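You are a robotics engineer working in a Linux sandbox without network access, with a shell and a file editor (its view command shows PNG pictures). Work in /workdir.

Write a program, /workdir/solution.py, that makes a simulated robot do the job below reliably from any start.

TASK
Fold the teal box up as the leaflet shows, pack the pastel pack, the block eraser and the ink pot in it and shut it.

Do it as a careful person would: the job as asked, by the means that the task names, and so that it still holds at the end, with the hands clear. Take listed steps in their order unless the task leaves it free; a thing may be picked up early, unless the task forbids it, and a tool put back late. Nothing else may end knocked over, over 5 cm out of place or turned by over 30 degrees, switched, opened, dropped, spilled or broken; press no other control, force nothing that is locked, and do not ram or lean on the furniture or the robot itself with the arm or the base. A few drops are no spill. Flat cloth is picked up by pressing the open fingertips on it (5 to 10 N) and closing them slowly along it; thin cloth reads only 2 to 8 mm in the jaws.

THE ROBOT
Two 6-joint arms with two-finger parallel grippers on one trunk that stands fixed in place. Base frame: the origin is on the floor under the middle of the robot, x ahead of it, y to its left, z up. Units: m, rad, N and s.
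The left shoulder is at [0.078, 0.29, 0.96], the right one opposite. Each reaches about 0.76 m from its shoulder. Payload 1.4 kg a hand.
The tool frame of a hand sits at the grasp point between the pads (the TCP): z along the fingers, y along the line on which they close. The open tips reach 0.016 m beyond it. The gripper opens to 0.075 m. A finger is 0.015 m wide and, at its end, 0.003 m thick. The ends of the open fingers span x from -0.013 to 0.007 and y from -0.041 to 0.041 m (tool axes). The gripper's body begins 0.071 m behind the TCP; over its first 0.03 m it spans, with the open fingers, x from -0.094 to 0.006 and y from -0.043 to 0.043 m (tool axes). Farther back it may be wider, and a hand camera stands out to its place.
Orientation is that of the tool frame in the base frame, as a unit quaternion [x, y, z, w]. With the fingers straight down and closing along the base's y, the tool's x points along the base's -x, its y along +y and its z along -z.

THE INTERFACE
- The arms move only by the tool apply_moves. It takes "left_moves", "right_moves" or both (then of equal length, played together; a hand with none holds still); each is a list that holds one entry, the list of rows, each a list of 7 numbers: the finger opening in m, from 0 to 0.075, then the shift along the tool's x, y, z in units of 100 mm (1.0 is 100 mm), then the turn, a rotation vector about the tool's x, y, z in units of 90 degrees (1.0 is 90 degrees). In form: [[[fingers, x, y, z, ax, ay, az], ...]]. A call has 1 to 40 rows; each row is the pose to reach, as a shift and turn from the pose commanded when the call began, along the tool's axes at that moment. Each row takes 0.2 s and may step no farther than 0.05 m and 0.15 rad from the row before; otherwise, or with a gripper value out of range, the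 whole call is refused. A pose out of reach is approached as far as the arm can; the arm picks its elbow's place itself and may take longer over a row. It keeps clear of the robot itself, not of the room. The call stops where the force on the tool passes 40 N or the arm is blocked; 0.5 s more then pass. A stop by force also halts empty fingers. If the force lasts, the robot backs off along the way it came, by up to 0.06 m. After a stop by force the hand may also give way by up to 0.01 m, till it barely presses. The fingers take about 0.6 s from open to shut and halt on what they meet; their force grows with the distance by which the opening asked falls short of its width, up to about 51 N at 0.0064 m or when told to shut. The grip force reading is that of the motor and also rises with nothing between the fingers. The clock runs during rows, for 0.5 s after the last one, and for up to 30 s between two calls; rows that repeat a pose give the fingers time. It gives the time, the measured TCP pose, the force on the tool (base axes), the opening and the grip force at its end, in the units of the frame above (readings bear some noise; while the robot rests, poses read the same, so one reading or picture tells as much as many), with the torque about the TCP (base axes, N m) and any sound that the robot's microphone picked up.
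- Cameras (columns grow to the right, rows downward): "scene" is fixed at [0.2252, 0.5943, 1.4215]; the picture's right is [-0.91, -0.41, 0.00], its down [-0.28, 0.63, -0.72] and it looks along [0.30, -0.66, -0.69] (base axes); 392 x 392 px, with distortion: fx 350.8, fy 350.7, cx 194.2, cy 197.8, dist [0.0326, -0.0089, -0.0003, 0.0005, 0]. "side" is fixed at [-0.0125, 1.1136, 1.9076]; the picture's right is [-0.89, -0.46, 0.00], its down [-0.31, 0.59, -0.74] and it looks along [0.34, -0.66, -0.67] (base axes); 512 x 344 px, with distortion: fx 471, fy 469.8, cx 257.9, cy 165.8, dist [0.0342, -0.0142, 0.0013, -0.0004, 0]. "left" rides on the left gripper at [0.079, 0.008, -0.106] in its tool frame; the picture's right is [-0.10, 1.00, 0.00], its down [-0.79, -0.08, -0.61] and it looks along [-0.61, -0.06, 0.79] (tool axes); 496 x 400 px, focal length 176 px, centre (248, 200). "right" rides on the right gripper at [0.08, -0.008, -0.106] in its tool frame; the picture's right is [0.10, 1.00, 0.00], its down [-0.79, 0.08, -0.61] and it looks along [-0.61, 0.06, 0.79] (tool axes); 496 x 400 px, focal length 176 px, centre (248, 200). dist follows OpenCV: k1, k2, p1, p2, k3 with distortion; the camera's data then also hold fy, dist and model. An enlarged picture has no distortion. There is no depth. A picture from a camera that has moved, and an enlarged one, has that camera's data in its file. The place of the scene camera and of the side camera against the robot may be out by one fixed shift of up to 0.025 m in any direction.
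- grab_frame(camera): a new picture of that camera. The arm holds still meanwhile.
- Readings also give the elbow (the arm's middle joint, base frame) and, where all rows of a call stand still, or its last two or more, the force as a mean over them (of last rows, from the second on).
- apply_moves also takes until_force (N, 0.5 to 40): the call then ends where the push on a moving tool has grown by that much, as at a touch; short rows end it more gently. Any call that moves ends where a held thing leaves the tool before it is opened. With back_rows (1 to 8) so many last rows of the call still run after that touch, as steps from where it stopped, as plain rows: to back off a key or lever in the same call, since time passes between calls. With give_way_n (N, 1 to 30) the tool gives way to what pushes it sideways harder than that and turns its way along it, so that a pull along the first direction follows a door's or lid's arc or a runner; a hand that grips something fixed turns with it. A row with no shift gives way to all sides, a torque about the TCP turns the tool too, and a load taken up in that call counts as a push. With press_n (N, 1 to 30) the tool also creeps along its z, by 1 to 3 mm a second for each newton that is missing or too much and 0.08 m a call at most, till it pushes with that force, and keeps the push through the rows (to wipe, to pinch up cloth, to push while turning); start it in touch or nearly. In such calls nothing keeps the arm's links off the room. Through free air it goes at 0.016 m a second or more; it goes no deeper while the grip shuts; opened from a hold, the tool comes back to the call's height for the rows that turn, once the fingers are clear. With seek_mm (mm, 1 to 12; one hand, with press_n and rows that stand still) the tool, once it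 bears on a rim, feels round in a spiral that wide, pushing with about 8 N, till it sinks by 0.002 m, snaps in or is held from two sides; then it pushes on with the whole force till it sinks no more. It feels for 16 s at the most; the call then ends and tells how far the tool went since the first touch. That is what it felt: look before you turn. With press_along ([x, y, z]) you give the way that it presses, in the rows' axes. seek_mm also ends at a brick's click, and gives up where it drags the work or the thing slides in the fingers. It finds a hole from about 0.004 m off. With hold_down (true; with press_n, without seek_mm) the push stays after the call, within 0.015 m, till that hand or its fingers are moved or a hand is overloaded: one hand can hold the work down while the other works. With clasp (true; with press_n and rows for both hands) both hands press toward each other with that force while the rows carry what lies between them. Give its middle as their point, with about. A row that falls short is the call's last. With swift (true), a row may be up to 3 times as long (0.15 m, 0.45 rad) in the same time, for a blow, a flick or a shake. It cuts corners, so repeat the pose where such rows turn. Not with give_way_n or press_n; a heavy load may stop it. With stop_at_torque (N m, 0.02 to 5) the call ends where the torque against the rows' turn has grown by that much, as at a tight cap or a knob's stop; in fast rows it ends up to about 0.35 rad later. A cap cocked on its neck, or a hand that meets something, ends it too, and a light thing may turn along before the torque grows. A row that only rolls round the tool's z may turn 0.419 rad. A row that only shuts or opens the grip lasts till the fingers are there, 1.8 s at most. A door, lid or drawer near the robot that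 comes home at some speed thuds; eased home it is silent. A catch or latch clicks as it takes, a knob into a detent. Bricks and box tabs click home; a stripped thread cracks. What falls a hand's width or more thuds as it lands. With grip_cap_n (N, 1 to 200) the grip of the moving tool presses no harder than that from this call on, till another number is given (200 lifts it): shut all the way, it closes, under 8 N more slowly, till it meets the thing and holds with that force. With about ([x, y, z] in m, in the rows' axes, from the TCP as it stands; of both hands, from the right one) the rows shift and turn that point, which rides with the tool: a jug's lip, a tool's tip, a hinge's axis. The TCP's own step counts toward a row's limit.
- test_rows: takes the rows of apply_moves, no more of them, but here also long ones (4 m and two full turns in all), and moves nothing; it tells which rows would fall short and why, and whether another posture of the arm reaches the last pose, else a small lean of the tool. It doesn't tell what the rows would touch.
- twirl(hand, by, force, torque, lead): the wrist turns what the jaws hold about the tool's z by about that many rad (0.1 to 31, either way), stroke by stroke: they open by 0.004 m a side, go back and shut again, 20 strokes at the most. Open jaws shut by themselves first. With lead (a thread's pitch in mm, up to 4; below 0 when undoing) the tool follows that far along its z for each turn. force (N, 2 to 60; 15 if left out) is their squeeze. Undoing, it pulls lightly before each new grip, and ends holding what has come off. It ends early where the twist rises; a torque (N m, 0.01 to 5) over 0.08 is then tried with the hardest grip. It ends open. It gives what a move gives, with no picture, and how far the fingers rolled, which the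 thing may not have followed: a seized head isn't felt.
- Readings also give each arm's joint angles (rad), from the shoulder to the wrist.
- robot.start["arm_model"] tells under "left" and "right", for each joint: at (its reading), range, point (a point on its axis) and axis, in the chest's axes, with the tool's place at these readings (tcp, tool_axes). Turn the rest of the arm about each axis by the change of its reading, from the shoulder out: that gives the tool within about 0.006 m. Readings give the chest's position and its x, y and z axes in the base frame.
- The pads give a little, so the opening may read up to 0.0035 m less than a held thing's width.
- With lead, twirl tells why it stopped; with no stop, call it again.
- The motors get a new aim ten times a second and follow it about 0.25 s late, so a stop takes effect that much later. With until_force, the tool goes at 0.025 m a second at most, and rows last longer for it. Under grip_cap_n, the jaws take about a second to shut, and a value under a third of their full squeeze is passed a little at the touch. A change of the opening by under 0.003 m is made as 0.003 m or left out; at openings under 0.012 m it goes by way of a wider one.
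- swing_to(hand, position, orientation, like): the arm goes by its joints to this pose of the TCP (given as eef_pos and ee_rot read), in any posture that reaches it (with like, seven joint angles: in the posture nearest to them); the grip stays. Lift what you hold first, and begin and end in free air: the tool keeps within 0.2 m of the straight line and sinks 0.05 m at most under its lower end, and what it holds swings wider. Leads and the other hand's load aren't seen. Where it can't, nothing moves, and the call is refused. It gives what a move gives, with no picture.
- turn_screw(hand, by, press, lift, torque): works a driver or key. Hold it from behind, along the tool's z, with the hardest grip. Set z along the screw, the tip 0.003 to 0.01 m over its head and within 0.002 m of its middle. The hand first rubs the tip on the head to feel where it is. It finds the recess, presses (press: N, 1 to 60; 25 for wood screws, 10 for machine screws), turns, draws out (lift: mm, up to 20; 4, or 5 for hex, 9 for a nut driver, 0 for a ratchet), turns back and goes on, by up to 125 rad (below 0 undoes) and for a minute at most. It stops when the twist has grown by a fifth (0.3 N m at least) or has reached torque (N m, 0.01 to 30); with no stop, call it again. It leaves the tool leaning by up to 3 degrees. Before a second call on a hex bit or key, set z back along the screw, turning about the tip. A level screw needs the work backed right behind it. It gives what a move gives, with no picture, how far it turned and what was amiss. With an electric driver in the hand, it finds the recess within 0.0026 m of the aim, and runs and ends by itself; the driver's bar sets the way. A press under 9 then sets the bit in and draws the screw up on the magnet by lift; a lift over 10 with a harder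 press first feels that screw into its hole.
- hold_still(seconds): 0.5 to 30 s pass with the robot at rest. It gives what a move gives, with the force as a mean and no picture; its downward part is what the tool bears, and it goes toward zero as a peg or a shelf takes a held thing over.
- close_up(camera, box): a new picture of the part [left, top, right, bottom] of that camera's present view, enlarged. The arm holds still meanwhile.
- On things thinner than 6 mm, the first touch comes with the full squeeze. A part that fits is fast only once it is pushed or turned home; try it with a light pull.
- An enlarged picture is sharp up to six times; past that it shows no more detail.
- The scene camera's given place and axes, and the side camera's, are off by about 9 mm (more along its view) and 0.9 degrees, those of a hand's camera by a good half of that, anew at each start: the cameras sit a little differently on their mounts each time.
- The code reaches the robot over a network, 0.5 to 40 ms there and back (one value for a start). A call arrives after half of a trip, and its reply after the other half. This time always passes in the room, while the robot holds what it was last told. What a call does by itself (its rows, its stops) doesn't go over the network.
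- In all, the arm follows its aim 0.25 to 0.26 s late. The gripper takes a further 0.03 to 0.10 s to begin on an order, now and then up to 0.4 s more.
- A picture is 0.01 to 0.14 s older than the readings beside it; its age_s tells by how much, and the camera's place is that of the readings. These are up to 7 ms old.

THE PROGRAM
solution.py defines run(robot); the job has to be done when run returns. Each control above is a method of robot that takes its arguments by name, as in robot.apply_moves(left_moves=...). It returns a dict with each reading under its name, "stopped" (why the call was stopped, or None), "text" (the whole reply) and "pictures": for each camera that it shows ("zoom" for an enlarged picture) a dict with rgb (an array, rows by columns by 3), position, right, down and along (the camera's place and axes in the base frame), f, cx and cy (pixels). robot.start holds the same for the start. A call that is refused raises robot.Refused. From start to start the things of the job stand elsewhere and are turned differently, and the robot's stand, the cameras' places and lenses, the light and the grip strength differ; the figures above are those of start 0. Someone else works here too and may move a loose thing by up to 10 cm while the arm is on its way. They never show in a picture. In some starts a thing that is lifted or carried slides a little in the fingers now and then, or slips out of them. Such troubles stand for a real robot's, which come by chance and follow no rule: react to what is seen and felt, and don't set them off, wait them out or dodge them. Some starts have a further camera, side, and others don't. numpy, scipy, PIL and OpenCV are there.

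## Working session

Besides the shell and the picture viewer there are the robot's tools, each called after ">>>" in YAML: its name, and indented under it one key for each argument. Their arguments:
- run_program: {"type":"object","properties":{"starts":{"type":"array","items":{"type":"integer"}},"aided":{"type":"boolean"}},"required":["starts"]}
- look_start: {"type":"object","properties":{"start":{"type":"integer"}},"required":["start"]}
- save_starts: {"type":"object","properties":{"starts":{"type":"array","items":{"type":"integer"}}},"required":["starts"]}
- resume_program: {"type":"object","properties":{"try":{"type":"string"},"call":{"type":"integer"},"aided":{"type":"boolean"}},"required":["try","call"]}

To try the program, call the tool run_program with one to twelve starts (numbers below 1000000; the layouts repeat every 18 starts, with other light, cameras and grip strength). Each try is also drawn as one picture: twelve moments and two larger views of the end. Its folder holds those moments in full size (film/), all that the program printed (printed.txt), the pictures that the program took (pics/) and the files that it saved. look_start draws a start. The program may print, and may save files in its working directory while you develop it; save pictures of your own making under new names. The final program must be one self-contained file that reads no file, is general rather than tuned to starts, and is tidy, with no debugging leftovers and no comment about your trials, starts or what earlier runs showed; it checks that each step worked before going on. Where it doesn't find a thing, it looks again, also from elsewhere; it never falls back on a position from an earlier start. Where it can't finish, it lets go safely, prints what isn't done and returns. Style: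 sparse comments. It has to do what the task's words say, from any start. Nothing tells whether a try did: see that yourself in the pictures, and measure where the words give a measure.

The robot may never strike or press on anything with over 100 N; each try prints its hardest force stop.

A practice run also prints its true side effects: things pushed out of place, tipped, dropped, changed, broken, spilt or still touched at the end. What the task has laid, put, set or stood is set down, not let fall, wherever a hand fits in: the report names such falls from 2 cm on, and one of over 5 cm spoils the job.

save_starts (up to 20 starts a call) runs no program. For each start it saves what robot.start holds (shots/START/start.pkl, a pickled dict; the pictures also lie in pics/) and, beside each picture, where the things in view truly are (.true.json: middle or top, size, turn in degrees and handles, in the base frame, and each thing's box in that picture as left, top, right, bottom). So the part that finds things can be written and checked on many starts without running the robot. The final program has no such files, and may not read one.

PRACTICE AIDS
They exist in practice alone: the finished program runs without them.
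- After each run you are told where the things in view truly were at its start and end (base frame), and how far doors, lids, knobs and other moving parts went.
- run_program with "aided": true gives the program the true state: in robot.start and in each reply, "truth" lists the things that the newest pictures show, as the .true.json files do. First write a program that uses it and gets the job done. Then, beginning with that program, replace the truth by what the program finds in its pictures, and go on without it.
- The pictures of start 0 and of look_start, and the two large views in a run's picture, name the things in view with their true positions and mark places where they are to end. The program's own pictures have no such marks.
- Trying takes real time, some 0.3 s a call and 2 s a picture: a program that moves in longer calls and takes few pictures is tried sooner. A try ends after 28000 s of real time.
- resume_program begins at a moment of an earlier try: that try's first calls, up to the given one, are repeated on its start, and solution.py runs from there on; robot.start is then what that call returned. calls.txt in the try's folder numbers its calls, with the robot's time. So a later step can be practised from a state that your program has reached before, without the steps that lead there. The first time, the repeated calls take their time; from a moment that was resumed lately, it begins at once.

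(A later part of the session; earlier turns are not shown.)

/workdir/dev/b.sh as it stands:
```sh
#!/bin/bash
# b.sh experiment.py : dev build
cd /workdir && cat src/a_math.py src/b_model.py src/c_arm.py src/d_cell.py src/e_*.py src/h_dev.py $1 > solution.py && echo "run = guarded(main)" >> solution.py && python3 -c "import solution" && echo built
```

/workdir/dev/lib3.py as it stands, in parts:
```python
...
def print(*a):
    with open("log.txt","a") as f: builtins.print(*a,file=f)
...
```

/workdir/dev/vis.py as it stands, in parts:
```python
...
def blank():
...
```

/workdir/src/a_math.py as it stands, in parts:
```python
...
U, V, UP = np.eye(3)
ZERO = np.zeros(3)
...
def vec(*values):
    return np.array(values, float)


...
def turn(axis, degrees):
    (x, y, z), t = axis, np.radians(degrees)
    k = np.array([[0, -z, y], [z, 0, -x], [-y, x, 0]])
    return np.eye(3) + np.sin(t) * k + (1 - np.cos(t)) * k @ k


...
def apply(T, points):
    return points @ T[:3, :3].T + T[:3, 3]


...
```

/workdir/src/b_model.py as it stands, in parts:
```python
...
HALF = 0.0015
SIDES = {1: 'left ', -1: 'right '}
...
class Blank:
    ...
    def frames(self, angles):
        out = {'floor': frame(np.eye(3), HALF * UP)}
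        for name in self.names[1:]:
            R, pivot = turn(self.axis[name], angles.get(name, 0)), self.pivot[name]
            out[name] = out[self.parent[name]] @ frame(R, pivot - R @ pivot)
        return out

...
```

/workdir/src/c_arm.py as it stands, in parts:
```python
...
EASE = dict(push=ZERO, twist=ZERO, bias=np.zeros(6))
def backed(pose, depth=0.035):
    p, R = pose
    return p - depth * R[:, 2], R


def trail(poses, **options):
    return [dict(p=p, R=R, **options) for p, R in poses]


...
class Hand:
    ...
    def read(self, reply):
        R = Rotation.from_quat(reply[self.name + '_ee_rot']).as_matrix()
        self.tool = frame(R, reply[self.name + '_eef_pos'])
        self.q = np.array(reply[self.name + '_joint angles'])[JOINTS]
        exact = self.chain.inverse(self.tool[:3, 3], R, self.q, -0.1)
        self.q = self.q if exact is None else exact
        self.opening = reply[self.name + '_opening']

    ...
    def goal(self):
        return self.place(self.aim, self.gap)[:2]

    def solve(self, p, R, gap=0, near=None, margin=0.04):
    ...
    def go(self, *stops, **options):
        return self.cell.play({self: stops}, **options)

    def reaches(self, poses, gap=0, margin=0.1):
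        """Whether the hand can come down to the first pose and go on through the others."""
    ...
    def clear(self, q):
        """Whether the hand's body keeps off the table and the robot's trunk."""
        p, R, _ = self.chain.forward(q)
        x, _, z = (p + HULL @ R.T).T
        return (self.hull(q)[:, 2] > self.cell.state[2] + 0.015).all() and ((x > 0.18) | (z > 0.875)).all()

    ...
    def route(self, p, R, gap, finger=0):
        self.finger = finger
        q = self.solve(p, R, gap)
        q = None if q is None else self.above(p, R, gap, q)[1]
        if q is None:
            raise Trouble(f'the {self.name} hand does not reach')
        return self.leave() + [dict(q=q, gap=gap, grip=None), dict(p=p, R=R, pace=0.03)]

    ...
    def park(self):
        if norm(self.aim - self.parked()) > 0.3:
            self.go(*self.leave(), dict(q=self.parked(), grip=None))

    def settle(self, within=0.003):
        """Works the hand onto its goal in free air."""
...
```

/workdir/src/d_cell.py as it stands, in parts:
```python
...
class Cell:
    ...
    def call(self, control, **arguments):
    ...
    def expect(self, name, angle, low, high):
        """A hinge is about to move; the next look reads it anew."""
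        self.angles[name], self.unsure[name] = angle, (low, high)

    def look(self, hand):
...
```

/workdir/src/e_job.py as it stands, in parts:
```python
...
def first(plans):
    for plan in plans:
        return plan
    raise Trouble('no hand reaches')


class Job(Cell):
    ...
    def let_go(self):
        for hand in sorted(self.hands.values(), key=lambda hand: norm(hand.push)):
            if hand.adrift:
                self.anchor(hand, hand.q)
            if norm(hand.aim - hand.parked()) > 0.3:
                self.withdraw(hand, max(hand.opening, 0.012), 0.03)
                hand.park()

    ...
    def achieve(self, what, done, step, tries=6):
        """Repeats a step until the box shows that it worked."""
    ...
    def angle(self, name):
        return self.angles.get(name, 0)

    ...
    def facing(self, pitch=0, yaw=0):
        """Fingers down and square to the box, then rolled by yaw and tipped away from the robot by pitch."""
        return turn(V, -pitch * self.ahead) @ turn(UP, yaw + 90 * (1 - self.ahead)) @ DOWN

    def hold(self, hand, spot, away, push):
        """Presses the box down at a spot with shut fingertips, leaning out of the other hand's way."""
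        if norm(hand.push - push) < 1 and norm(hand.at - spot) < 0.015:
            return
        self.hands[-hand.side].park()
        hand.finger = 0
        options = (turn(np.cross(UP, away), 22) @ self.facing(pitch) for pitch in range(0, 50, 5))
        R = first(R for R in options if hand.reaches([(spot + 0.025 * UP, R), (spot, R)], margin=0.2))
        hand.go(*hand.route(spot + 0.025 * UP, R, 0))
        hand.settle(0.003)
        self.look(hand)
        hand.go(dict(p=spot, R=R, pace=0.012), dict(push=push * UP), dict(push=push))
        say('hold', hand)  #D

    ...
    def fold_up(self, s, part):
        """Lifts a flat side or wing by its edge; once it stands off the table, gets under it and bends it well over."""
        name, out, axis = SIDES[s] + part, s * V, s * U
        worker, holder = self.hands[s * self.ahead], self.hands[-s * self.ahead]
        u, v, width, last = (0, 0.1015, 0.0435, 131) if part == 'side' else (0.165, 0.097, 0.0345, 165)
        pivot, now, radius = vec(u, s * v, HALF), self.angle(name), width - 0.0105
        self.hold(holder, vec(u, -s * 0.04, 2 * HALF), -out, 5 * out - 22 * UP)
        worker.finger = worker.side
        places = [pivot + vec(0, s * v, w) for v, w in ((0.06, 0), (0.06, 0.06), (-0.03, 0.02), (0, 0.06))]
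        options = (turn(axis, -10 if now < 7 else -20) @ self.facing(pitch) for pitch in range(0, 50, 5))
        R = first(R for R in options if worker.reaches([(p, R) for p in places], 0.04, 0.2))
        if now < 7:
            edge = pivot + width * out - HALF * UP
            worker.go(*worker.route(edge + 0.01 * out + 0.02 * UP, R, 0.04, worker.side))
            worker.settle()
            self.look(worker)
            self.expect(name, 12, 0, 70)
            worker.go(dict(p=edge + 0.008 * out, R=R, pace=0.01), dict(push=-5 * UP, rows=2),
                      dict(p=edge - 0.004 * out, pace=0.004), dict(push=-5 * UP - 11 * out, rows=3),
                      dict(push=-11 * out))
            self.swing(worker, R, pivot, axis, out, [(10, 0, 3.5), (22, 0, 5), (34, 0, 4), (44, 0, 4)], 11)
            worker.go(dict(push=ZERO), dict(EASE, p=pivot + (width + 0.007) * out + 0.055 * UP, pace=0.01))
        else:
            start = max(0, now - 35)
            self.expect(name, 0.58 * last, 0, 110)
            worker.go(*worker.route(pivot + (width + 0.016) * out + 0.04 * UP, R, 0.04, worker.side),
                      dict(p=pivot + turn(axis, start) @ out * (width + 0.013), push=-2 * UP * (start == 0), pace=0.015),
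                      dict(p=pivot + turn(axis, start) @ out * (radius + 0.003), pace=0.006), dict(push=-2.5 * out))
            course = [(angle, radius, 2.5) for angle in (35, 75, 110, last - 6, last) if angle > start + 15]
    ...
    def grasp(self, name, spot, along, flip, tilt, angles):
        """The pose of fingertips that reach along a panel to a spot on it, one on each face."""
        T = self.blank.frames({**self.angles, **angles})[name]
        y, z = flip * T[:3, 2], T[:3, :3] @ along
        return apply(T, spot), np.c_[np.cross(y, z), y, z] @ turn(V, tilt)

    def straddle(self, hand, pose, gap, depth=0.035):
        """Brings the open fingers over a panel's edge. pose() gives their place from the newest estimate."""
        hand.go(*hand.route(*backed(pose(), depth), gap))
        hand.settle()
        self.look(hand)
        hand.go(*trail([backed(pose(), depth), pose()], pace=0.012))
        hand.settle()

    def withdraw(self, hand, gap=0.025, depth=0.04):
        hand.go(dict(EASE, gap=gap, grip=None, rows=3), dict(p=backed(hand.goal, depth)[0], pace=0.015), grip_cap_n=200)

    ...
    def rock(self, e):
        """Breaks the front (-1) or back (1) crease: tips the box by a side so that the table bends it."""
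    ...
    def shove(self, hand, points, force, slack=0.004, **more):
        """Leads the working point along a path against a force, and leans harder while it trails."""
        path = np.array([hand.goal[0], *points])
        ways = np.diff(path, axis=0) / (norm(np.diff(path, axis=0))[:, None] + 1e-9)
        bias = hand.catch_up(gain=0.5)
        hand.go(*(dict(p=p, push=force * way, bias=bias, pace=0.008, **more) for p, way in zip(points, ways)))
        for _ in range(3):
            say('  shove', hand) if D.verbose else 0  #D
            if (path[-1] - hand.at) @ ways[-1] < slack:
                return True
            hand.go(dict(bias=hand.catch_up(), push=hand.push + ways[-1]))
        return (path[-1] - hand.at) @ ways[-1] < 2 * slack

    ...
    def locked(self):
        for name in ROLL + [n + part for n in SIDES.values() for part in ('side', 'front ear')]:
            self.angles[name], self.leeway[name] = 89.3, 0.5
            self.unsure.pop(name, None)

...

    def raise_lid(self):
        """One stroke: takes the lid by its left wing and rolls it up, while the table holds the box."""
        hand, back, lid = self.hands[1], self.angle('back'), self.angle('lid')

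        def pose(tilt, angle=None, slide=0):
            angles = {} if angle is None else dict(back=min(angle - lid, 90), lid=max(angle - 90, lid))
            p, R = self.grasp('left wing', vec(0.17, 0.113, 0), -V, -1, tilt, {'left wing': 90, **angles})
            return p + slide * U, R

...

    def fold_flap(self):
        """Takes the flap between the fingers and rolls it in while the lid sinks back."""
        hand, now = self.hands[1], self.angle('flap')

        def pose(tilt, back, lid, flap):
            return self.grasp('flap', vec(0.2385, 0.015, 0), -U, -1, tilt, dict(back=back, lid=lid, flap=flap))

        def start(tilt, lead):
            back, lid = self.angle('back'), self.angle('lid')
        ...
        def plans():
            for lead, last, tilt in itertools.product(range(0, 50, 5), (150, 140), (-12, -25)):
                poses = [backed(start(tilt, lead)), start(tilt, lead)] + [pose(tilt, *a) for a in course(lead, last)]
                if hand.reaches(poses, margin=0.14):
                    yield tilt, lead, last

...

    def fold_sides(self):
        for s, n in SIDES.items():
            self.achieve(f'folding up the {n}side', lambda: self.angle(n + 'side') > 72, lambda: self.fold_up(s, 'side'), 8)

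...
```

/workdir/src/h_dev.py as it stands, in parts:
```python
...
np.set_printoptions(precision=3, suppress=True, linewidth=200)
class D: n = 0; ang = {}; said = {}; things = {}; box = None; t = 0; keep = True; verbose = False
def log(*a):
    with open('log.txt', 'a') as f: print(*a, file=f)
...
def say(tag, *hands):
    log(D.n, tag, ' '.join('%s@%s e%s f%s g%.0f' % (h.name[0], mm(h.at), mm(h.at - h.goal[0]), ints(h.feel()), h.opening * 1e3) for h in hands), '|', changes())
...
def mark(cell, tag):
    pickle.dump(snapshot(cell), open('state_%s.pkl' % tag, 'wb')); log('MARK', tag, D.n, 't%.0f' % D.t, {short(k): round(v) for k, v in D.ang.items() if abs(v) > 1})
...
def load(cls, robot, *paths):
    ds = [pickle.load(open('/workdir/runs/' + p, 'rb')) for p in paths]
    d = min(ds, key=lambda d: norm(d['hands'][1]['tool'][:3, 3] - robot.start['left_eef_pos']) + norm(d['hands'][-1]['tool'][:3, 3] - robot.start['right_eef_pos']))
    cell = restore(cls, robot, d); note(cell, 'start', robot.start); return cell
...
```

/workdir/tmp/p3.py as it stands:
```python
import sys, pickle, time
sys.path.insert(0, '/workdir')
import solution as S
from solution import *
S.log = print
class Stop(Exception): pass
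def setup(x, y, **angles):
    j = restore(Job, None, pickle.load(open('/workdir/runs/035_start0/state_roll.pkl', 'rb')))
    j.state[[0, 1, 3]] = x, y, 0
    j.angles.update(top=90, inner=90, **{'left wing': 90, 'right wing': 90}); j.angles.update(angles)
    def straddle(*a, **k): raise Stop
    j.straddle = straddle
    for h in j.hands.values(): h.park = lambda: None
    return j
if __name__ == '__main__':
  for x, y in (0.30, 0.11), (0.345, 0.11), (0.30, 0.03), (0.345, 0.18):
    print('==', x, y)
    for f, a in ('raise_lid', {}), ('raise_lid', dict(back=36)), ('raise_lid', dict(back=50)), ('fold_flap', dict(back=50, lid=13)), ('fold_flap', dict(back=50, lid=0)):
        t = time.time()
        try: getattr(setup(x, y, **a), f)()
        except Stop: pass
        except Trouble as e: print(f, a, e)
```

>>> resume_program:
  try: "029_start0"
  call: 153
  aided: true

```text
start 0: the program ran to its end; ended at 723 s after 211 calls; force stops 0; side effects: none; picture: runs/037_start0/film.png
truly, at the start (base frame, m): teal box middle [0.411, 0.104, 0.741], turned -85.0 degrees; pastel pack middle [0.433, -0.11, 0.748], turned -36.0 degrees; teal box inside top [0.413, 0.104, 0.743], turned -85.0 degrees; block eraser middle [0.319, -0.12, 0.748], turned 38.0 degrees; ink pot middle [0.638, -0.056, 0.755], turned 167.0 degrees; teal box wall top middle [0.301, 0.094, 0.741], turned to -0.0 degrees (shut 90.0, open 0.0); teal box front wall middle [0.326, 0.096, 0.741], turned to -0.0 degrees (shut 90.0, open 0.0); teal box inner wall middle [0.276, 0.092, 0.741], turned to 0.0 degrees (shut 90.0, open 0.0); teal box left front ear middle [0.313, 0.219, 0.741], turned to -0.0 degrees (shut 90.0, open 0.0); teal box right front ear middle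 [0.334, -0.026, 0.741], turned to -0.0 degrees (shut 90.0, open 0.0); teal box left side middle [0.4, 0.227, 0.741], turned to 0.0 degrees (shut 90.0, open 0.0); teal box right side middle [0.422, -0.019, 0.741], turned to 0.0 degrees (shut 90.0, open 0.0); teal box back wall middle [0.496, 0.111, 0.741], turned to -0.0 degrees (shut 90.0, open 0.0); teal box left back ear middle [0.485, 0.234, 0.741], turned to 0.0 degrees (shut 90.0, open 0.0); teal box right back ear middle [0.506, -0.011, 0.741], turned to 0.0 degrees (shut 90.0, open 0.0); teal box lid middle [0.577, 0.118, 0.741], turned to -0.0 degrees (shut 90.0, open 0.0)
truly, at the end (base frame, m): teal box middle [0.267, 0.122, 0.742], turned -87.0 degrees; pastel pack middle [0.433, -0.11, 0.748], turned -36.0 degrees; teal box inside top [0.269, 0.122, 0.743], turned -87.0 degrees; block eraser middle [0.319, -0.12, 0.748], turned 38.0 degrees; ink pot middle [0.638, -0.056, 0.755], turned 167.0 degrees; teal box left side middle [0.261, 0.224, 0.763], turned to 88.8 degrees (shut 90.0, open 0.0); folded red t-shirt middle [0.445, 0.42, 0.771], turned -89.0 degrees; teal box left back ear middle [0.326, 0.203, 0.764], turned to 83.8 degrees (shut 90.0, open 0.0); folded red t-shirt middle [0.455, 0.424, 0.75], turned -91.0 degrees; teal box left front ear middle [0.202, 0.194, 0.764], turned to 89.5 degrees (shut 90.0, open 0.0); teal box left lid wing middle [0.417, 0.227, 0.783], turned to 90.7 degrees (shut 90.0, open 0.0); teal box wall top middle [0.206, 0.119, 0.785], turned to 80.0 degrees (shut 90.0, open 0.0); teal box inner wall middle [0.21, 0.119, 0.765], turned to 98.9 degrees (shut 90.0, open 0.0); teal box front wall middle [0.203, 0.119, 0.763], turned to 89.4 degrees (shut 90.0, open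 0.0); teal box back wall middle [0.352, 0.127, 0.742], turned to -0.4 degrees (shut 90.0, open 0.0); teal box lid middle [0.427, 0.131, 0.768], turned to 26.5 degrees (shut 90.0, open 0.0)
truly, parts that move: teal box wall top turns from 90 (shut) to 0 (open) degrees: -0 at the start, -0 to 96.6 on the way, 80 at the end; teal box front wall turns from 90 (shut) to 0 (open) degrees: -0 at the start, -0 to 91.5 on the way, 89.4 at the end; teal box inner wall turns from 90 (shut) to 0 (open) degrees: 0 at the start, 0 to 110 on the way, 98.9 at the end; teal box left front ear turns from 90 (shut) to 0 (open) degrees: -0 at the start, -0 to 104.2 on the way, 89.5 at the end; teal box right front ear turns from 90 (shut) to 0 (open) degrees: -0 at the start, -0 to 110.6 on the way, 89.5 at the end; teal box left side turns from 90 (shut) to 0 (open) degrees: 0 at the start, 0 to 91.9 on the way, 88.8 at the end; teal box right side turns from 90 (shut) to 0 (open) degrees: 0 at the start, 0 to 90.6 on the way, 89.1 at the end; teal box back wall turns from 90 (shut) to 0 (open) degrees: -0 at the start, -0.6 to 10.3 on the way, -0.4 at the end
```

```bash
cd /workdir && cat runs/037_start0/log.txt
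```

```text
155 look r 197 0.83 | box 0.355 0.112 3 t0 top 1 front 31 inner 1 LFE 85 RFE 86 LS 76 RS 78 LBE 84 RBE 84
157 clamp r@13,-99,19 e1,3,-2 f0,2,-14 g2 | box 0.355 0.114 3 t0 RS 90
160 look l 173 0.80 | 
165 look l 260 0.84 | box 0.357 0.115 3 t0 front 49
167 look l 244 0.82 | 
175 low l@-36,57,11 e5,-3,-1 f-1,1,1 g28 | box 0.358 0.118 2 t0 top 96 front 88 inner 57 LFE 90 RFE 90 LS 90
176 pinch l@-54,56,10 e2,-4,2 f0,1,-1 g9 | top 70 front 90 inner 110 LS 88
   >> 183 heard: click, click
183 press r@-61,-72,46 e0,-2,-2 f0,0,-18 g0 l@-55,56,10 e1,-4,2 f0,1,-5 g9 | top 81 inner 100
187 look l 300 0.90 top 89(80) inner 89(99) | box 0.357 0.118 3 t0
MARK front 187 t385 {'top': 80, 'front': 89, 'inner': 99, 'LFE': 90, 'RFE': 90, 'LS': 89, 'RS': 89, 'LBE': 84, 'RBE': 84}
191 look l 185 0.71 top 89(80) inner 89(99) | 
196 look l 255 0.76 front 85(89) top 89(80) inner 89(99) | box 0.303 0.115 3 t0
201 look r 124 0.92 front 85(89) top 89(80) inner 89(99) | 
202 hold r@159,-40,-5 e-6,0,-8 f0,5,-21 g0 | 
206 look l 140 0.95 front 85(89) top 89(80) inner 89(99) | 
214 look r 106 0.86 front 85(89) top 89(80) inner 89(99) | LW 26
222 over l@164,68,7 e-1,-6,0 f1,0,-3 g41 | LW 164
225 look r 105 0.87 front 85(89) top 89(80) inner 89(99) | LW 101
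229 look l 176 0.83 front 85(89) top 89(80) inner 89(99) | 
230 hold l@161,38,-1 e-4,-2,-4 f0,-4,-21 g0 | 
234 look r 91 0.93 front 85(89) top 89(80) inner 89(99) | 
243 look l 145 0.83 front 85(89) top 89(80) inner 89(99) | 
248 look r 88 0.93 front 85(89) top 89(80) inner 89(99) | 
252 look l 146 0.85 RS 85(89) front 85(89) top 89(80) inner 89(99) | 
255 look r 91 0.94 RS 85(89) front 85(89) top 89(80) inner 89(99) | 
260 look l 147 0.85 RS 82(89) front 85(89) top 89(80) inner 89(99) | 
264 look r 89 0.93 RS 82(89) front 85(89) top 89(80) inner 89(99) | 
273 look l 146 0.85 RS 80(89) front 85(89) top 89(80) inner 89(99) | 
278 look r 86 0.90 RS 80(89) front 85(89) top 89(80) inner 89(99) | 
282 look l 141 0.85 RS 77(89) front 85(89) top 89(80) inner 89(99) | 
285 look r 83 0.91 RS 77(89) front 85(89) top 89(80) inner 89(99) | 
296 look l 138 0.82 RS 74(89) front 85(89) top 89(80) inner 89(99) | RW 2
300 look r 87 0.94 RS 74(89) front 85(89) top 89(80) inner 89(99) | 
311 look l 136 0.83 RS 72(89) front 85(89) top 89(80) inner 89(99) | RW 12
319 over r@166,-69,9 e1,4,1 f1,2,-2 g40 | RW 160
322 look l 127 0.79 RS 70(89) RBE 87(84) front 85(89) top 89(80) inner 89(99) | RW 98
MARK wings 324 t619 {'top': 80, 'front': 89, 'inner': 99, 'LFE': 90, 'RFE': 90, 'LS': 89, 'RS': 89, 'LBE': 84, 'RBE': 84, 'LW': 101, 'RW': 98}
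plan lid 0 0,65 0
327 look l 168 0.89 RS 70(89) RBE 87(84) front 85(89) top 89(80) inner 89(99) | 
330 raised l@75,102,78 e-20,5,-27 f-3,1,4 g2 | box 0.249 0.124 2 t3 back 10 lid 45 LW 92
334 look l 15 0.30 RS 70(89) RBE 87(84) front 85(89) top 89(80) inner 89(99) LW 101(92) back 90(-1) lid 39(19) | box 0.274 0.118 3 t0 back -1 lid 19
334 !! lid: the box is not seen where it should be  | 
338 look l 211 0.68 LS 95(89) RS 71(89) front 85(89) top 89(80) inner 89(99) LW 100(92) back 12(-1) lid 2(19) | 
plan lid 23.766482514486647 14,77 0.03
344 look l 132 0.67 LS 95(89) RS 71(89) RBE 87(84) front 85(89) top 89(80) inner 89(99) LW 100(92) back 10(-1) lid 7(19) | 
348 raised l@86,100,92 e-18,3,-16 f2,0,-1 g2 | box 0.254 0.123 3 t7 back 8 lid 58 LW 90
352 look l 116 0.54 LS 94(89) RS 71(89) RBE 88(84) front 85(89) top 89(80) inner 89(99) LW 96(91) back 17(-0) lid 2(26) | box 0.267 0.122 3 t0 back -0 lid 26
352 !! lid: the box is not seen where it should be  | 
356 look l 228 0.76 LS 97(89) RS 77(89) RBE 87(84) front 85(89) top 89(80) inner 89(99) LW 98(91) back 20(-0) lid 0(26) | 
plan lid 29.603869540867674 20,77 0.03
359 look l 121 0.54 LS 97(89) RS 78(89) LBE 87(84) front 85(89) top 89(80) inner 89(99) LW 98(91) RW 102(98) back 16(-0) lid 5(26) | 
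359 !! lid: the box is not seen where it should be  | 
363 look l 230 0.79 LS 97(89) RS 79(89) RBE 87(84) front 85(89) top 89(80) inner 89(99) LW 97(91) back 19(-0) lid 0(26) | 
TROUBLE lid failed 364 
```

```bash
cd /workdir && cat dev/mont.py | head -20; python3 - <<'EOF'
import cv2, numpy as np
ims = [cv2.resize(cv2.imread('/workdir/runs/037_start0/fit_%d.jpg' % n), None, fx=0.62, fy=0.62, interpolation=cv2.INTER_AREA) for n in (206, 214, 234, 243)]
cv2.imwrite('/workdir/tmp/m.png', np.vstack([np.hstack(ims[:2]), np.hstack(ims[2:])]))
EOF
```

```text
import cv2,glob,sys,numpy as np
out=sys.argv[1]; cols=int(sys.argv[2]); w=int(sys.argv[3]); fs=[]
for a in sys.argv[4:]: fs+=sorted(glob.glob(a))
ims=[]
for f in fs:
    im=cv2.imread(f); h=int(w*0.81); s=min(w/im.shape[1],h/im.shape[0]); im=cv2.resize(im,None,fx=s,fy=s,interpolation=cv2.INTER_AREA if s<1 else cv2.INTER_CUBIC)
    c=np.zeros((h,w,3),np.uint8); c[:min(h,im.shape[0]),:min(w,im.shape[1])]=im[:h,:w]
    cv2.putText(c,f.split('/')[-1][:-4],(3,14),0,0.5,(0,0,255),1); ims.append(c)
while len(ims)%cols: ims.append(np.zeros_like(ims[0]))
cv2.imwrite(out,np.vstack([np.hstack(ims[i:i+cols]) for i in range(0,len(ims),cols)]))
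```

View /workdir/tmp/m.png

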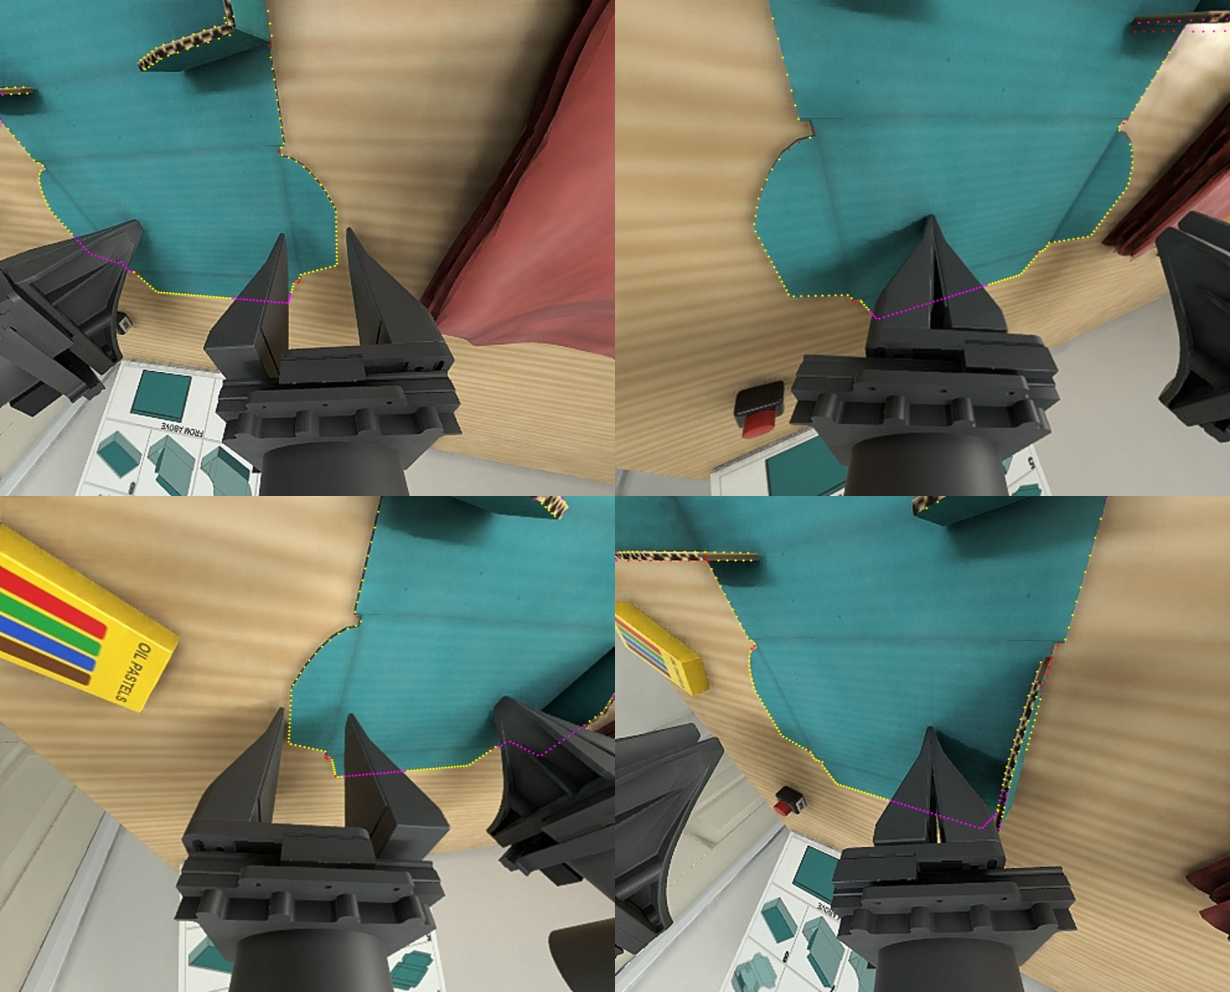

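```bash
cd /workdir
cat > tmp/p5.py <<'EOF'
from p3 import *
for x, y in (0.30, 0.11), (0.345, 0.11), (0.36, 0.11), (0.30, 0.03), (0.345, 0.03), (0.345, 0.18):
    j = setup(x, y)
    hinge = vec(0.064, 0, 0)
    for s in SIDES:
        h = j.hands[s]; h.finger = 0; best = []
        for u in -0.02, 0.01, 0.035:
            def pose(tilt, angle=0, slide=0):
                p, R = j.grasp(SIDES[s] + 'side', vec(u, s * 0.125, 0), -s * V, -s, tilt, {})
                tip = turn(V, angle)
                return hinge + tip @ (p - hinge) + (slide * U + 0.003 * UP) * angle / 60, tip @ R
            res = (0,)
            for tilt, slide in itertools.product((-20, -28, -36, -44), (0, -0.03)):
                if not h.reaches([backed(pose(tilt)), pose(tilt)], margin=0.12): continue
                q, a = h.solve(*pose(tilt)), 0
                while a < 100:
                    q = h.solve(*pose(tilt, a + 5, slide), 0, q, 0.12)
                    if q is None or not h.clear(q): break
                    a += 5
                res = max(res, (a, tilt, slide))
            best.append(res)
        print(x, y, h.name[0], best)
EOF
cd tmp && python3 p5.py
```

```text
0.3 0.11 l [(0,), (0,), (0,)]
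0.3 0.11 r [(0,), (0,), (40, -20, -0.03)]
0.345 0.11 l [(0,), (55, -28, -0.03), (55, -28, -0.03)]
0.345 0.11 r [(0,), (40, -28, 0), (45, -36, 0)]
0.36 0.11 l [(45, -20, -0.03), (50, -28, 0), (65, -44, -0.03)]
0.36 0.11 r [(35, -20, -0.03), (40, -28, -0.03), (50, -44, -0.03)]
0.3 0.03 l [(0,), (0,), (50, -20, -0.03)]
0.3 0.03 r [(0,), (0,), (45, -20, 0)]
0.345 0.03 l [(0,), (50, -28, 0), (60, -36, -0.03)]
0.345 0.03 r [(0,), (50, -28, -0.03), (55, -36, -0.03)]
0.345 0.18 l [(0,), (55, -28, -0.03), (55, -28, -0.03)]
0.345 0.18 r [(0,), (30, -28, 0), (35, -36, -0.03)]
```

```bash
cd /workdir && python3 - <<'EOF'
s = open('src/e_job.py').read()
s = s.replace("""            self.angles[name], self.leeway[name] = 89.3, 0.5
            self.unsure.pop(name, None)""", """            self.angles[name] = 89.3
            self.leeway.pop(name, None)
            self.unsure.pop(name, None)""")
s = s.replace("""        for _ in range(3):
            if self.clicks < clicks + 2:
                hand.go(dict(gap=0.014, grip=None, rows=4), dict(gap=0.0094, grip=0, rows=5), grip_cap_n=200)
                say('again', other, hand)  #D
""", """        for _ in range(3):
            hand.go(dict(gap=0.014, grip=None, rows=4), dict(gap=0.0094, grip=0, rows=5), grip_cap_n=200)
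            say('again', other, hand)  #D
            if self.clicks >= clicks + 2:
                break
""")
s = s.replace("""    def hold(self, hand, spot, away, push):""", """    def hold(self, hand, spot, away, push, yaw=0):""")
s = s.replace("options = (turn(np.cross(UP, away), 22) @ self.facing(pitch) for", "options = (turn(np.cross(UP, away), 22) @ self.facing(pitch, yaw) for")
s = s.replace("options = (turn(axis, -10 if now < 7 else -20) @", "lean, thrust = D.trial() if now < 7 else (20, 0)\n        options = (turn(axis, -lean) @")
s = s.replace("dict(push=-5 * UP - 11 * out, rows=3),\n                      dict(push=-11 * out))", "dict(push=-5 * UP - thrust * out, rows=3),\n                      dict(push=-thrust * out))\n            say('edge', worker) if D.verbose else 0  #D")
s = s.replace("(44, 0, 4)], 11)", "(44, 0, 4)], thrust)")
s = s.replace("        if now < 7:\n            edge =", "        log('lift', lean, thrust, 'pitch %.0f' % np.degrees(np.arcsin(R[0, 2])))  #D\n        if now < 7:\n            edge =")
a = s.index("    def raise_lid(self):")
b = s.index("    def fold_flap(self):")
s = s[:a] + '''    def pin_down(self):
        self.hold(self.hands[-1], vec(-0.034, -0.058, 2 * HALF), -V, -20 * UP, 90)

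    def raise_back(self):
        """Lifts the lid by its left wing, held so lightly that it turns between the fingers."""
        hand, course = self.hands[1], np.linspace(self.angle('back'), 90, 8)

        def pose(angle, pitch):
            T = self.blank.frames({**self.angles, 'back': angle, 'left wing': 90})['left wing']
            return apply(T, vec(0.165, 0.113, 0)), self.facing(pitch)

        def poses(start, end):
            return [pose(*step) for step in zip(course, np.linspace(start, end, 8))]

        self.pin_down()
        hand.finger = 0
        way = first(way for way in itertools.product((5, 15, 25), (56, 50, 44))
                    if hand.reaches([backed(poses(*way)[0])] + poses(*way), margin=0.14))
        log('plan back', way)  #D
        self.straddle(hand, lambda: poses(*way)[0], 0.036)
        hand.go(dict(gap=0.003, grip=0, rows=6), grip_cap_n=10)
        self.expect('back', 50, 0, 65)
        stops = trail(poses(*way), pace=0.012)
        hand.go(*(dict(stop, push=2 * turn(V, -angle) @ UP) for stop, angle in zip(stops[1:], course[1:])))
        say('raised', hand)  #D
        self.call('hold_still', seconds=6)
        hand.go(*(dict(stop, push=ZERO) for stop, angle in zip(stops[::-1], course[::-1]) if angle > 50))
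        self.withdraw(hand, 0.036)
        self.look(hand)

''' + s[b:]
s = s.replace("(150, 140), (-12, -25))", "(153, 147, 140), (-12, -25))")
s = s.replace("    def fold_sides(self):", '''    def shut_lid(self):
        """Pulls the lid over with the far finger and presses it down."""
        hand, now = self.hands[1], self.angle('back')

        def pose(back, lid, pitch):
            R, T = turn(U, -10) @ self.facing(pitch, -90), self.blank.frames({'back': back, 'lid': lid})['lid']
            corner = apply(T, vec(0.2265, 0.04, -HALF))
            return corner + 0.012 * (R[:, 2] if back + lid < 90 + pitch else -T[:3, 0]), R

        def way(pitch):
            return [pose(back, self.angle('lid'), pitch) for back in np.linspace(now, 90, 6)]

        self.pin_down()
        hand.finger = 1
        pitch = first(p for p in range(0, 40, 5) if hand.reaches(way(p), 0.07, 0.14))
        p, R = way(pitch)[0]
        hand.go(*hand.route(p + 0.015 * U + 0.04 * UP, R, 0.07, 1))
        hand.settle()
        self.look(hand)
        now = self.angle('back')
        path = [p for p, _ in way(pitch)]
        self.expect('back', 90, 30, 92)
        self.expect('lid', 90, 0, 92)
        hand.go(dict(p=path[0] + 0.015 * U, R=R, pace=0.012))
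        self.shove(hand, path, 1)
        say('upright', hand)  #D
        self.shove(hand, [pose(90, lid, 0)[0] for lid in (12, 24)], 2.5, R=pose(90, 0, 0)[1])
        say('broken', hand)  #D
        self.shove(hand, [pose(90, 32, 0)[0]], 1.5)
        say('32', hand)  #D
        self.withdraw(self.hands[-1], 0, 0.05)
        self.hands[-1].park()
        say('free', hand)  #D
        for lid in 40, 48, 56, 66, 74, 82, 90:
            hand.go(dict(p=pose(90, lid, 0)[0], pace=0.005, push=turn(V, -lid) @ -U * 1.2))
            say('lid %d' % lid, hand)  #D
        for force in 4, 8, 14:
            hand.go(dict(push=-force * UP, rows=3))
            say('press %d' % force, hand)  #D
        hand.go(dict(EASE, rows=3), dict(p=hand.goal[0] + 0.05 * UP, pace=0.005))
        say('off', hand)  #D

    def fold_sides(self):''')
open('src/e_job.py','w').write(s)
s = open('src/h_dev.py').read()
s = s.replace("verbose = False", "verbose = False; trial = lambda: (10, 11)")
open('src/h_dev.py','w').write(s)
EOF
cat > dev/x5.py <<'EOF'
def main(robot):
    j = load(Job, robot, '037_start0/state_front.pkl')
    j.locked()
    D.verbose = True
    trials = iter([(10, 11), (10, 11), (18, 11), (10, 15), (18, 15), (4, 14), (24, 13), (10, 11), (10, 11), (10, 11)] * 2)
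    D.trial = lambda: next(trials)
    for s in -1, 1:
        j.achieve('wing', lambda: j.angle(SIDES[s] + 'wing') > 84, lambda: j.fold_up(s, 'wing'), 10)
    D.verbose = False
    for h in j.hands.values(): h.park()
    mark(j, 'wings')
    j.raise_back()
    mark(j, 'lid')
    j.fold_flap()
    mark(j, 'flap')
    j.shut_lid()
    j.let_go()
    j.call('hold_still', seconds=10)
    mark(j, 'shut')
EOF
dev/b.sh dev/x5.py && cat > tmp/p6.py <<'EOF'
from p3 import *
for x, y in (0.31, 0.11), (0.357, 0.118), (0.36, 0.03), (0.36, 0.18):
    print('==', x, y)
    for f, a in ('raise_back', {}), ('fold_flap', dict(back=50)), ('shut_lid', dict(back=32, flap=90)), ('pin_down', {}):
        j = setup(x, y, **a)
        if f != 'pin_down': j.pin_down = lambda: None
        def play(ways, **k):
            for h, stops in ways.items(): print('  ', f, 'go', stops[-1]['R'][:, 2])
            raise Stop
        j.play = play
        try: getattr(j, f)()
        except Stop: pass
        except Trouble as e: print(f, a, e)
EOF
cd tmp && python3 p6.py
```

```text
built
== 0.31 0.11
plan back (5, 44)
plan flap -25 35 140
   shut_lid go [ 0.    -0.174 -0.985]
   pin_down go [ 0.     0.375 -0.927]
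== 0.357 0.118
plan back (5, 56)
plan flap -25 40 147
   shut_lid go [ 0.    -0.174 -0.985]
   pin_down go [ 0.     0.375 -0.927]
== 0.36 0.03
plan back (5, 56)
plan flap -25 45 147
shut_lid {'back': 32, 'flap': 90} the left hand does not reach
   pin_down go [ 0.     0.375 -0.927]
== 0.36 0.18
plan back (5, 56)
plan flap -12 45 147
   shut_lid go [ 0.    -0.174 -0.985]
   pin_down go [ 0.     0.375 -0.927]
```

>>> resume_program:
  try: "037_start0"
  call: 187
  aided: true

```text
start 0: the program ran to its end; ended at 583 s after 111 calls; force stops 0; side effects: kit box is still touched; picture: runs/038_start0/film.png
truly, at the start (base frame, m): teal box middle [0.411, 0.104, 0.741], turned -85.0 degrees; pastel pack middle [0.433, -0.11, 0.748], turned -36.0 degrees; teal box inside top [0.413, 0.104, 0.743], turned -85.0 degrees; block eraser middle [0.319, -0.12, 0.748], turned 38.0 degrees; ink pot middle [0.638, -0.056, 0.755], turned 167.0 degrees; teal box wall top middle [0.301, 0.094, 0.741], turned to -0.0 degrees (shut 90.0, open 0.0); teal box front wall middle [0.326, 0.096, 0.741], turned to -0.0 degrees (shut 90.0, open 0.0); teal box inner wall middle [0.276, 0.092, 0.741], turned to 0.0 degrees (shut 90.0, open 0.0); teal box left front ear middle [0.313, 0.219, 0.741], turned to -0.0 degrees (shut 90.0, open 0.0); teal box right front ear middle [0.334, -0.026, 0.741], turned to -0.0 degrees (shut 90.0, open 0.0); teal box left side middle [0.4, 0.227, 0.741], turned to 0.0 degrees (shut 90.0, open 0.0); teal box right side middle [0.422, -0.019, 0.741], turned to 0.0 degrees (shut 90.0, open 0.0); teal box back wall middle [0.496, 0.111, 0.741], turned to -0.0 degrees (shut 90.0, open 0.0); teal box left back ear middle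 [0.485, 0.234, 0.741], turned to 0.0 degrees (shut 90.0, open 0.0); teal box right back ear middle [0.506, -0.011, 0.741], turned to 0.0 degrees (shut 90.0, open 0.0); teal box lid middle [0.577, 0.118, 0.741], turned to -0.0 degrees (shut 90.0, open 0.0)
truly, at the end (base frame, m): teal box middle [0.353, 0.118, 0.741], turned -85.0 degrees; pastel pack middle [0.433, -0.11, 0.748], turned -36.0 degrees; teal box inside top [0.354, 0.118, 0.743], turned -85.0 degrees; block eraser middle [0.319, -0.12, 0.748], turned 38.0 degrees; ink pot middle [0.638, -0.056, 0.755], turned 167.0 degrees; teal box right front ear middle [0.298, 0.038, 0.763], turned to 89.5 degrees (shut 90.0, open 0.0); teal box right side middle [0.361, 0.017, 0.763], turned to 89.2 degrees (shut 90.0, open 0.0); teal box inner wall middle [0.296, 0.113, 0.765], turned to 98.9 degrees (shut 90.0, open 0.0); teal box left lid wing middle [0.476, 0.226, 0.823], turned to 90.1 degrees (shut 90.0, open 0.0); teal box front wall middle [0.289, 0.113, 0.763], turned to 89.4 degrees (shut 90.0, open 0.0); teal box wall top middle [0.292, 0.113, 0.785], turned to 80.0 degrees (shut 90.0, open 0.0); teal box right back ear middle [0.421, 0.046, 0.763], turned to 86.5 degrees (shut 90.0, open 0.0); teal box left back ear middle [0.408, 0.201, 0.763], turned to 87.2 degrees (shut 90.0, open 0.0); teal box lid middle [0.493, 0.13, 0.809], turned to 0.5 degrees (shut 90.0, open 0.0); teal box back wall middle [0.433, 0.125, 0.756], turned to 41.4 degrees (shut 90.0, open 0.0); teal box lid flap middle [0.549, 0.135, 0.86], turned to 0.2 degrees (shut 90.0, open 0.0)
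truly, parts that move: teal box wall top turns from 90 (shut) to 0 (open) degrees: -0 at the start, -0 to 96.6 on the way, 80 at the end; teal box front wall turns from 90 (shut) to 0 (open) degrees: -0 at the start, -0 to 91.5 on the way, 89.4 at the end; teal box inner wall turns from 90 (shut) to 0 (open) degrees: 0 at the start, 0 to 110 on the way, 98.9 at the end; teal box left front ear turns from 90 (shut) to 0 (open) degrees: -0 at the start, -0 to 104.2 on the way, 89.5 at the end; teal box right front ear turns from 90 (shut) to 0 (open) degrees: -0 at the start, -0 to 110.6 on the way, 89.5 at the end; teal box left side turns from 90 (shut) to 0 (open) degrees: 0 at the start, 0 to 91.9 on the way, 88.6 at the end; teal box right side turns from 90 (shut) to 0 (open) degrees: 0 at the start, 0 to 90.6 on the way, 89.2 at the end; teal box back wall turns from 90 (shut) to 0 (open) degrees: -0 at the start, -0.4 to 83.6 on the way, 41.4 at the end
```

```bash
cd /workdir && grep -v settle runs/038_start0/log.txt | sed 's/ top 89(80) inner 89(99)//'
```

```text
191 look l 133 0.80 RBE 87(84) | box 0.357 0.118 3 t0 top 80 front 89 inner 99 LFE 90 RFE 90 LS 89 RS 89 LBE 84 RBE 84
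192 hold l@164,38,-2 e-1,-2,-5 f0,-4,-21 g0 | 
lift 10 11 pitch 25
196 look r 103 0.87 | 
197 edge r@161,-123,1 e-4,5,1 f1,10,-1 g41 | 
198 swing 10: 17 r26 r@162,-122,9 e-3,1,3 f2,12,-1 g41 | RW 10
199 swing 22: 20 r26 r@162,-121,10 e-3,0,-1 f2,12,-2 g41 | RW 12
200 swing 34: 19 r26 r@162,-122,10 e-3,-3,-6 f2,12,-4 g41 | 
201 swing 34: 19 r26 r@161,-121,10 e-4,-3,-6 f1,11,-3 g41 | 
202 swing 34: 11 r25 r@161,-122,6 e-4,-4,-9 f1,11,0 g41 | RW 8
203 swing 34: 15 r25 r@162,-122,8 e-3,-3,-8 f0,11,1 g41 | RW 10
204 swing 44: 16 r26 r@162,-122,9 e-3,-6,-11 f0,10,2 g41 | RW 12
205 swing 44: 17 r26 r@162,-122,9 e-3,-6,-11 f-1,10,2 g41 | 
206 swing 44: 16 r26 r@162,-122,9 e-3,-6,-11 f-1,10,2 g41 | 
207 swing 44: 16 r26 r@162,-122,9 e-3,-6,-11 f0,10,2 g41 | 
209 look l 123 0.79 RBE 88(84) | RW 0
lift 10 11 pitch 20
212 look r 97 0.88 | 
213 edge r@163,-123,2 e-2,4,2 f1,11,-2 g41 | 
214 swing 10: 15 r26 r@164,-122,8 e-1,0,2 f1,12,-2 g41 | RW 8
215 swing 22: 17 r26 r@163,-122,9 e-2,-1,-2 f1,12,-2 g41 | 
216 swing 34: 26 r27 r@163,-121,14 e-2,-3,-3 f1,12,-6 g41 | RW 18
217 swing 34: 8 r26 r@163,-122,5 e-2,-4,-11 f0,11,-2 g41 | RW 4
218 swing 34: 9 r26 r@163,-122,6 e-2,-4,-10 f0,11,1 g41 | 
219 swing 34: 6 r26 r@163,-123,4 e-2,-4,-12 f0,11,4 g41 | RW 1
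220 swing 44: 3 r26 r@163,-123,3 e-2,-7,-17 f-1,10,1 g41 | 
221 swing 44: 3 r26 r@163,-123,3 e-2,-7,-17 f-2,10,2 g41 | 
222 swing 44: 3 r26 r@163,-123,3 e-2,-8,-17 f-2,9,2 g41 | 
223 swing 44: 3 r27 r@162,-124,3 e-3,-8,-17 f-3,9,2 g41 | 
225 look l 123 0.78 RBE 88(84) | RW 2
lift 18 11 pitch 15
228 look r 104 0.92 RBE 88(84) | 
229 edge r@164,-125,2 e-1,2,2 f1,11,-1 g41 | 
230 swing 10: 9 r28 r@165,-124,6 e0,0,0 f0,12,0 g41 | RW 6
231 swing 22: 18 r28 r@165,-124,10 e0,-1,-2 f0,12,0 g41 | RW 13
232 swing 34: 17 r28 r@164,-124,10 e-1,-4,-7 f0,11,-2 g41 | 
233 swing 34: 16 r28 r@164,-124,10 e-1,-4,-8 f-1,11,-1 g41 | 
234 swing 34: 21 r28 r@164,-123,12 e-1,-3,-6 f-1,11,1 g41 | RW 18
235 swing 34: 25 r28 r@164,-123,14 e-1,-2,-4 f-1,11,1 g41 | RW 21
236 swing 44: 31 r29 r@164,-122,16 e-1,-5,-5 f-2,10,0 g41 | RW 26
237 swing 44: 107 r32 r@162,-87,32 e-3,30,11 f-1,6,1 g40 | RW 104
239 look l 124 0.80 RBE 88(84) RW 61(57) | RW 57
lift 20 0 pitch 15
241 swing 75: 72 r27 r@167,-105,27 e2,-2,2 f1,2,0 g40 | box 0.357 0.118 2 t0 RW 72
242 swing 110: 85 r20 r@167,-99,22 e2,-10,-2 f0,3,-3 g40 | RW 83
243 swing 110: 93 r20 r@167,-96,21 e2,-7,-3 f0,4,-2 g40 | RW 89
244 swing 110: 97 r21 r@167,-94,22 e2,-6,-2 f0,4,-1 g40 | RW 93
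245 swing 110: 101 r21 r@167,-93,22 e2,-4,-2 f0,5,-1 g40 | RW 95
246 swing 159: 143 r22 r@166,-79,14 e1,-5,4 f0,4,-5 g40 | RW 140
247 swing 159: 155 r22 r@166,-77,11 e1,-2,1 f0,4,-5 g40 | RW 154
248 swing 165: 165 r23 r@166,-75,7 e1,-1,0 f0,4,-4 g40 | RW 167
248 over r@166,-75,7 e1,-1,0 f0,4,-4 g40 | 
251 look l 120 0.79 RBE 88(84) | RW 103
256 look r 134 0.83 RBE 88(84) | box 0.357 0.118 3 t0
257 hold r@160,-37,-5 e-5,3,-8 f0,4,-20 g0 | 
lift 10 15 pitch 0
260 look l 119 0.86 RBE 88(84) | 
261 edge l@165,123,-2 e0,-5,-2 f0,-14,1 g41 | 
262 swing 10: 14 r23 l@165,119,7 e0,-3,1 f1,-15,2 g41 | box 0.358 0.117 2 t0 LW 13
263 swing 22: 14 r22 l@166,119,7 e1,-2,-4 f0,-15,1 g41 | 
264 swing 22: 14 r22 l@165,119,7 e0,-2,-4 f0,-15,1 g41 | 
265 swing 22: 18 r22 l@165,118,8 e0,-2,-3 f-1,-15,1 g41 | LW 16
266 swing 34: 32 r23 l@165,116,14 e0,-2,-2 f-1,-14,-3 g41 | LW 25
267 swing 44: 52 r23 l@165,111,20 e0,-5,0 f0,-13,-5 g40 | LW 20
269 look r 110 0.84 RBE 88(84) | LW 11
lift 20 0 pitch 0
271 swing 35: 24 r26 l@164,121,12 e-1,4,-3 f0,-2,4 g40 | LW 28
272 swing 35: 26 r26 l@164,120,13 e-1,3,-2 f1,-2,4 g40 | LW 29
273 swing 35: 34 r26 l@165,118,16 e0,2,0 f1,-2,4 g40 | LW 34
274 swing 75: 73 r27 l@165,105,28 e0,2,3 f1,-4,1 g40 | LW 64
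275 swing 110: 110 r29 l@165,87,29 e0,-2,5 f0,-3,-2 g40 | LW 97
276 swing 159: 153 r28 l@165,72,14 e0,-3,4 f0,-2,-4 g40 | LW 142
277 swing 165: 163 r29 l@165,69,10 e0,-4,2 f0,-1,-5 g40 | LW 154
278 swing 165: 176 r29 l@165,68,3 e0,-6,-4 f0,0,-3 g40 | LW 172
278 over l@165,68,3 e0,-6,-4 f0,0,-3 g40 | 
281 look r 110 0.81 RBE 88(84) | LW 103
MARK wings 283 t552 {'top': 80, 'front': 89, 'inner': 99, 'LFE': 90, 'RFE': 90, 'LS': 89, 'RS': 89, 'LBE': 84, 'RBE': 84, 'LW': 103, 'RW': 103}
287 look r 211 0.84 | 
288 hold r@-37,-62,1 e-3,-4,-2 f0,0,-20 g0 | 
plan back (5, 56)
291 look l 184 0.92 | 
294 raised l@40,102,94 e-8,5,-8 f0,-1,0 g3 | box 0.351 0.119 6 t0 back 84 LBE 89 RBE 89 lid 4 LW 88
298 look l 87 0.45 RBE 84(86) LW 105(90) | box 0.353 0.118 5 t0 back 41 LBE 87 RBE 86 lid 0 LW 90
TROUBLE the box is not seen where it should be 298 
```

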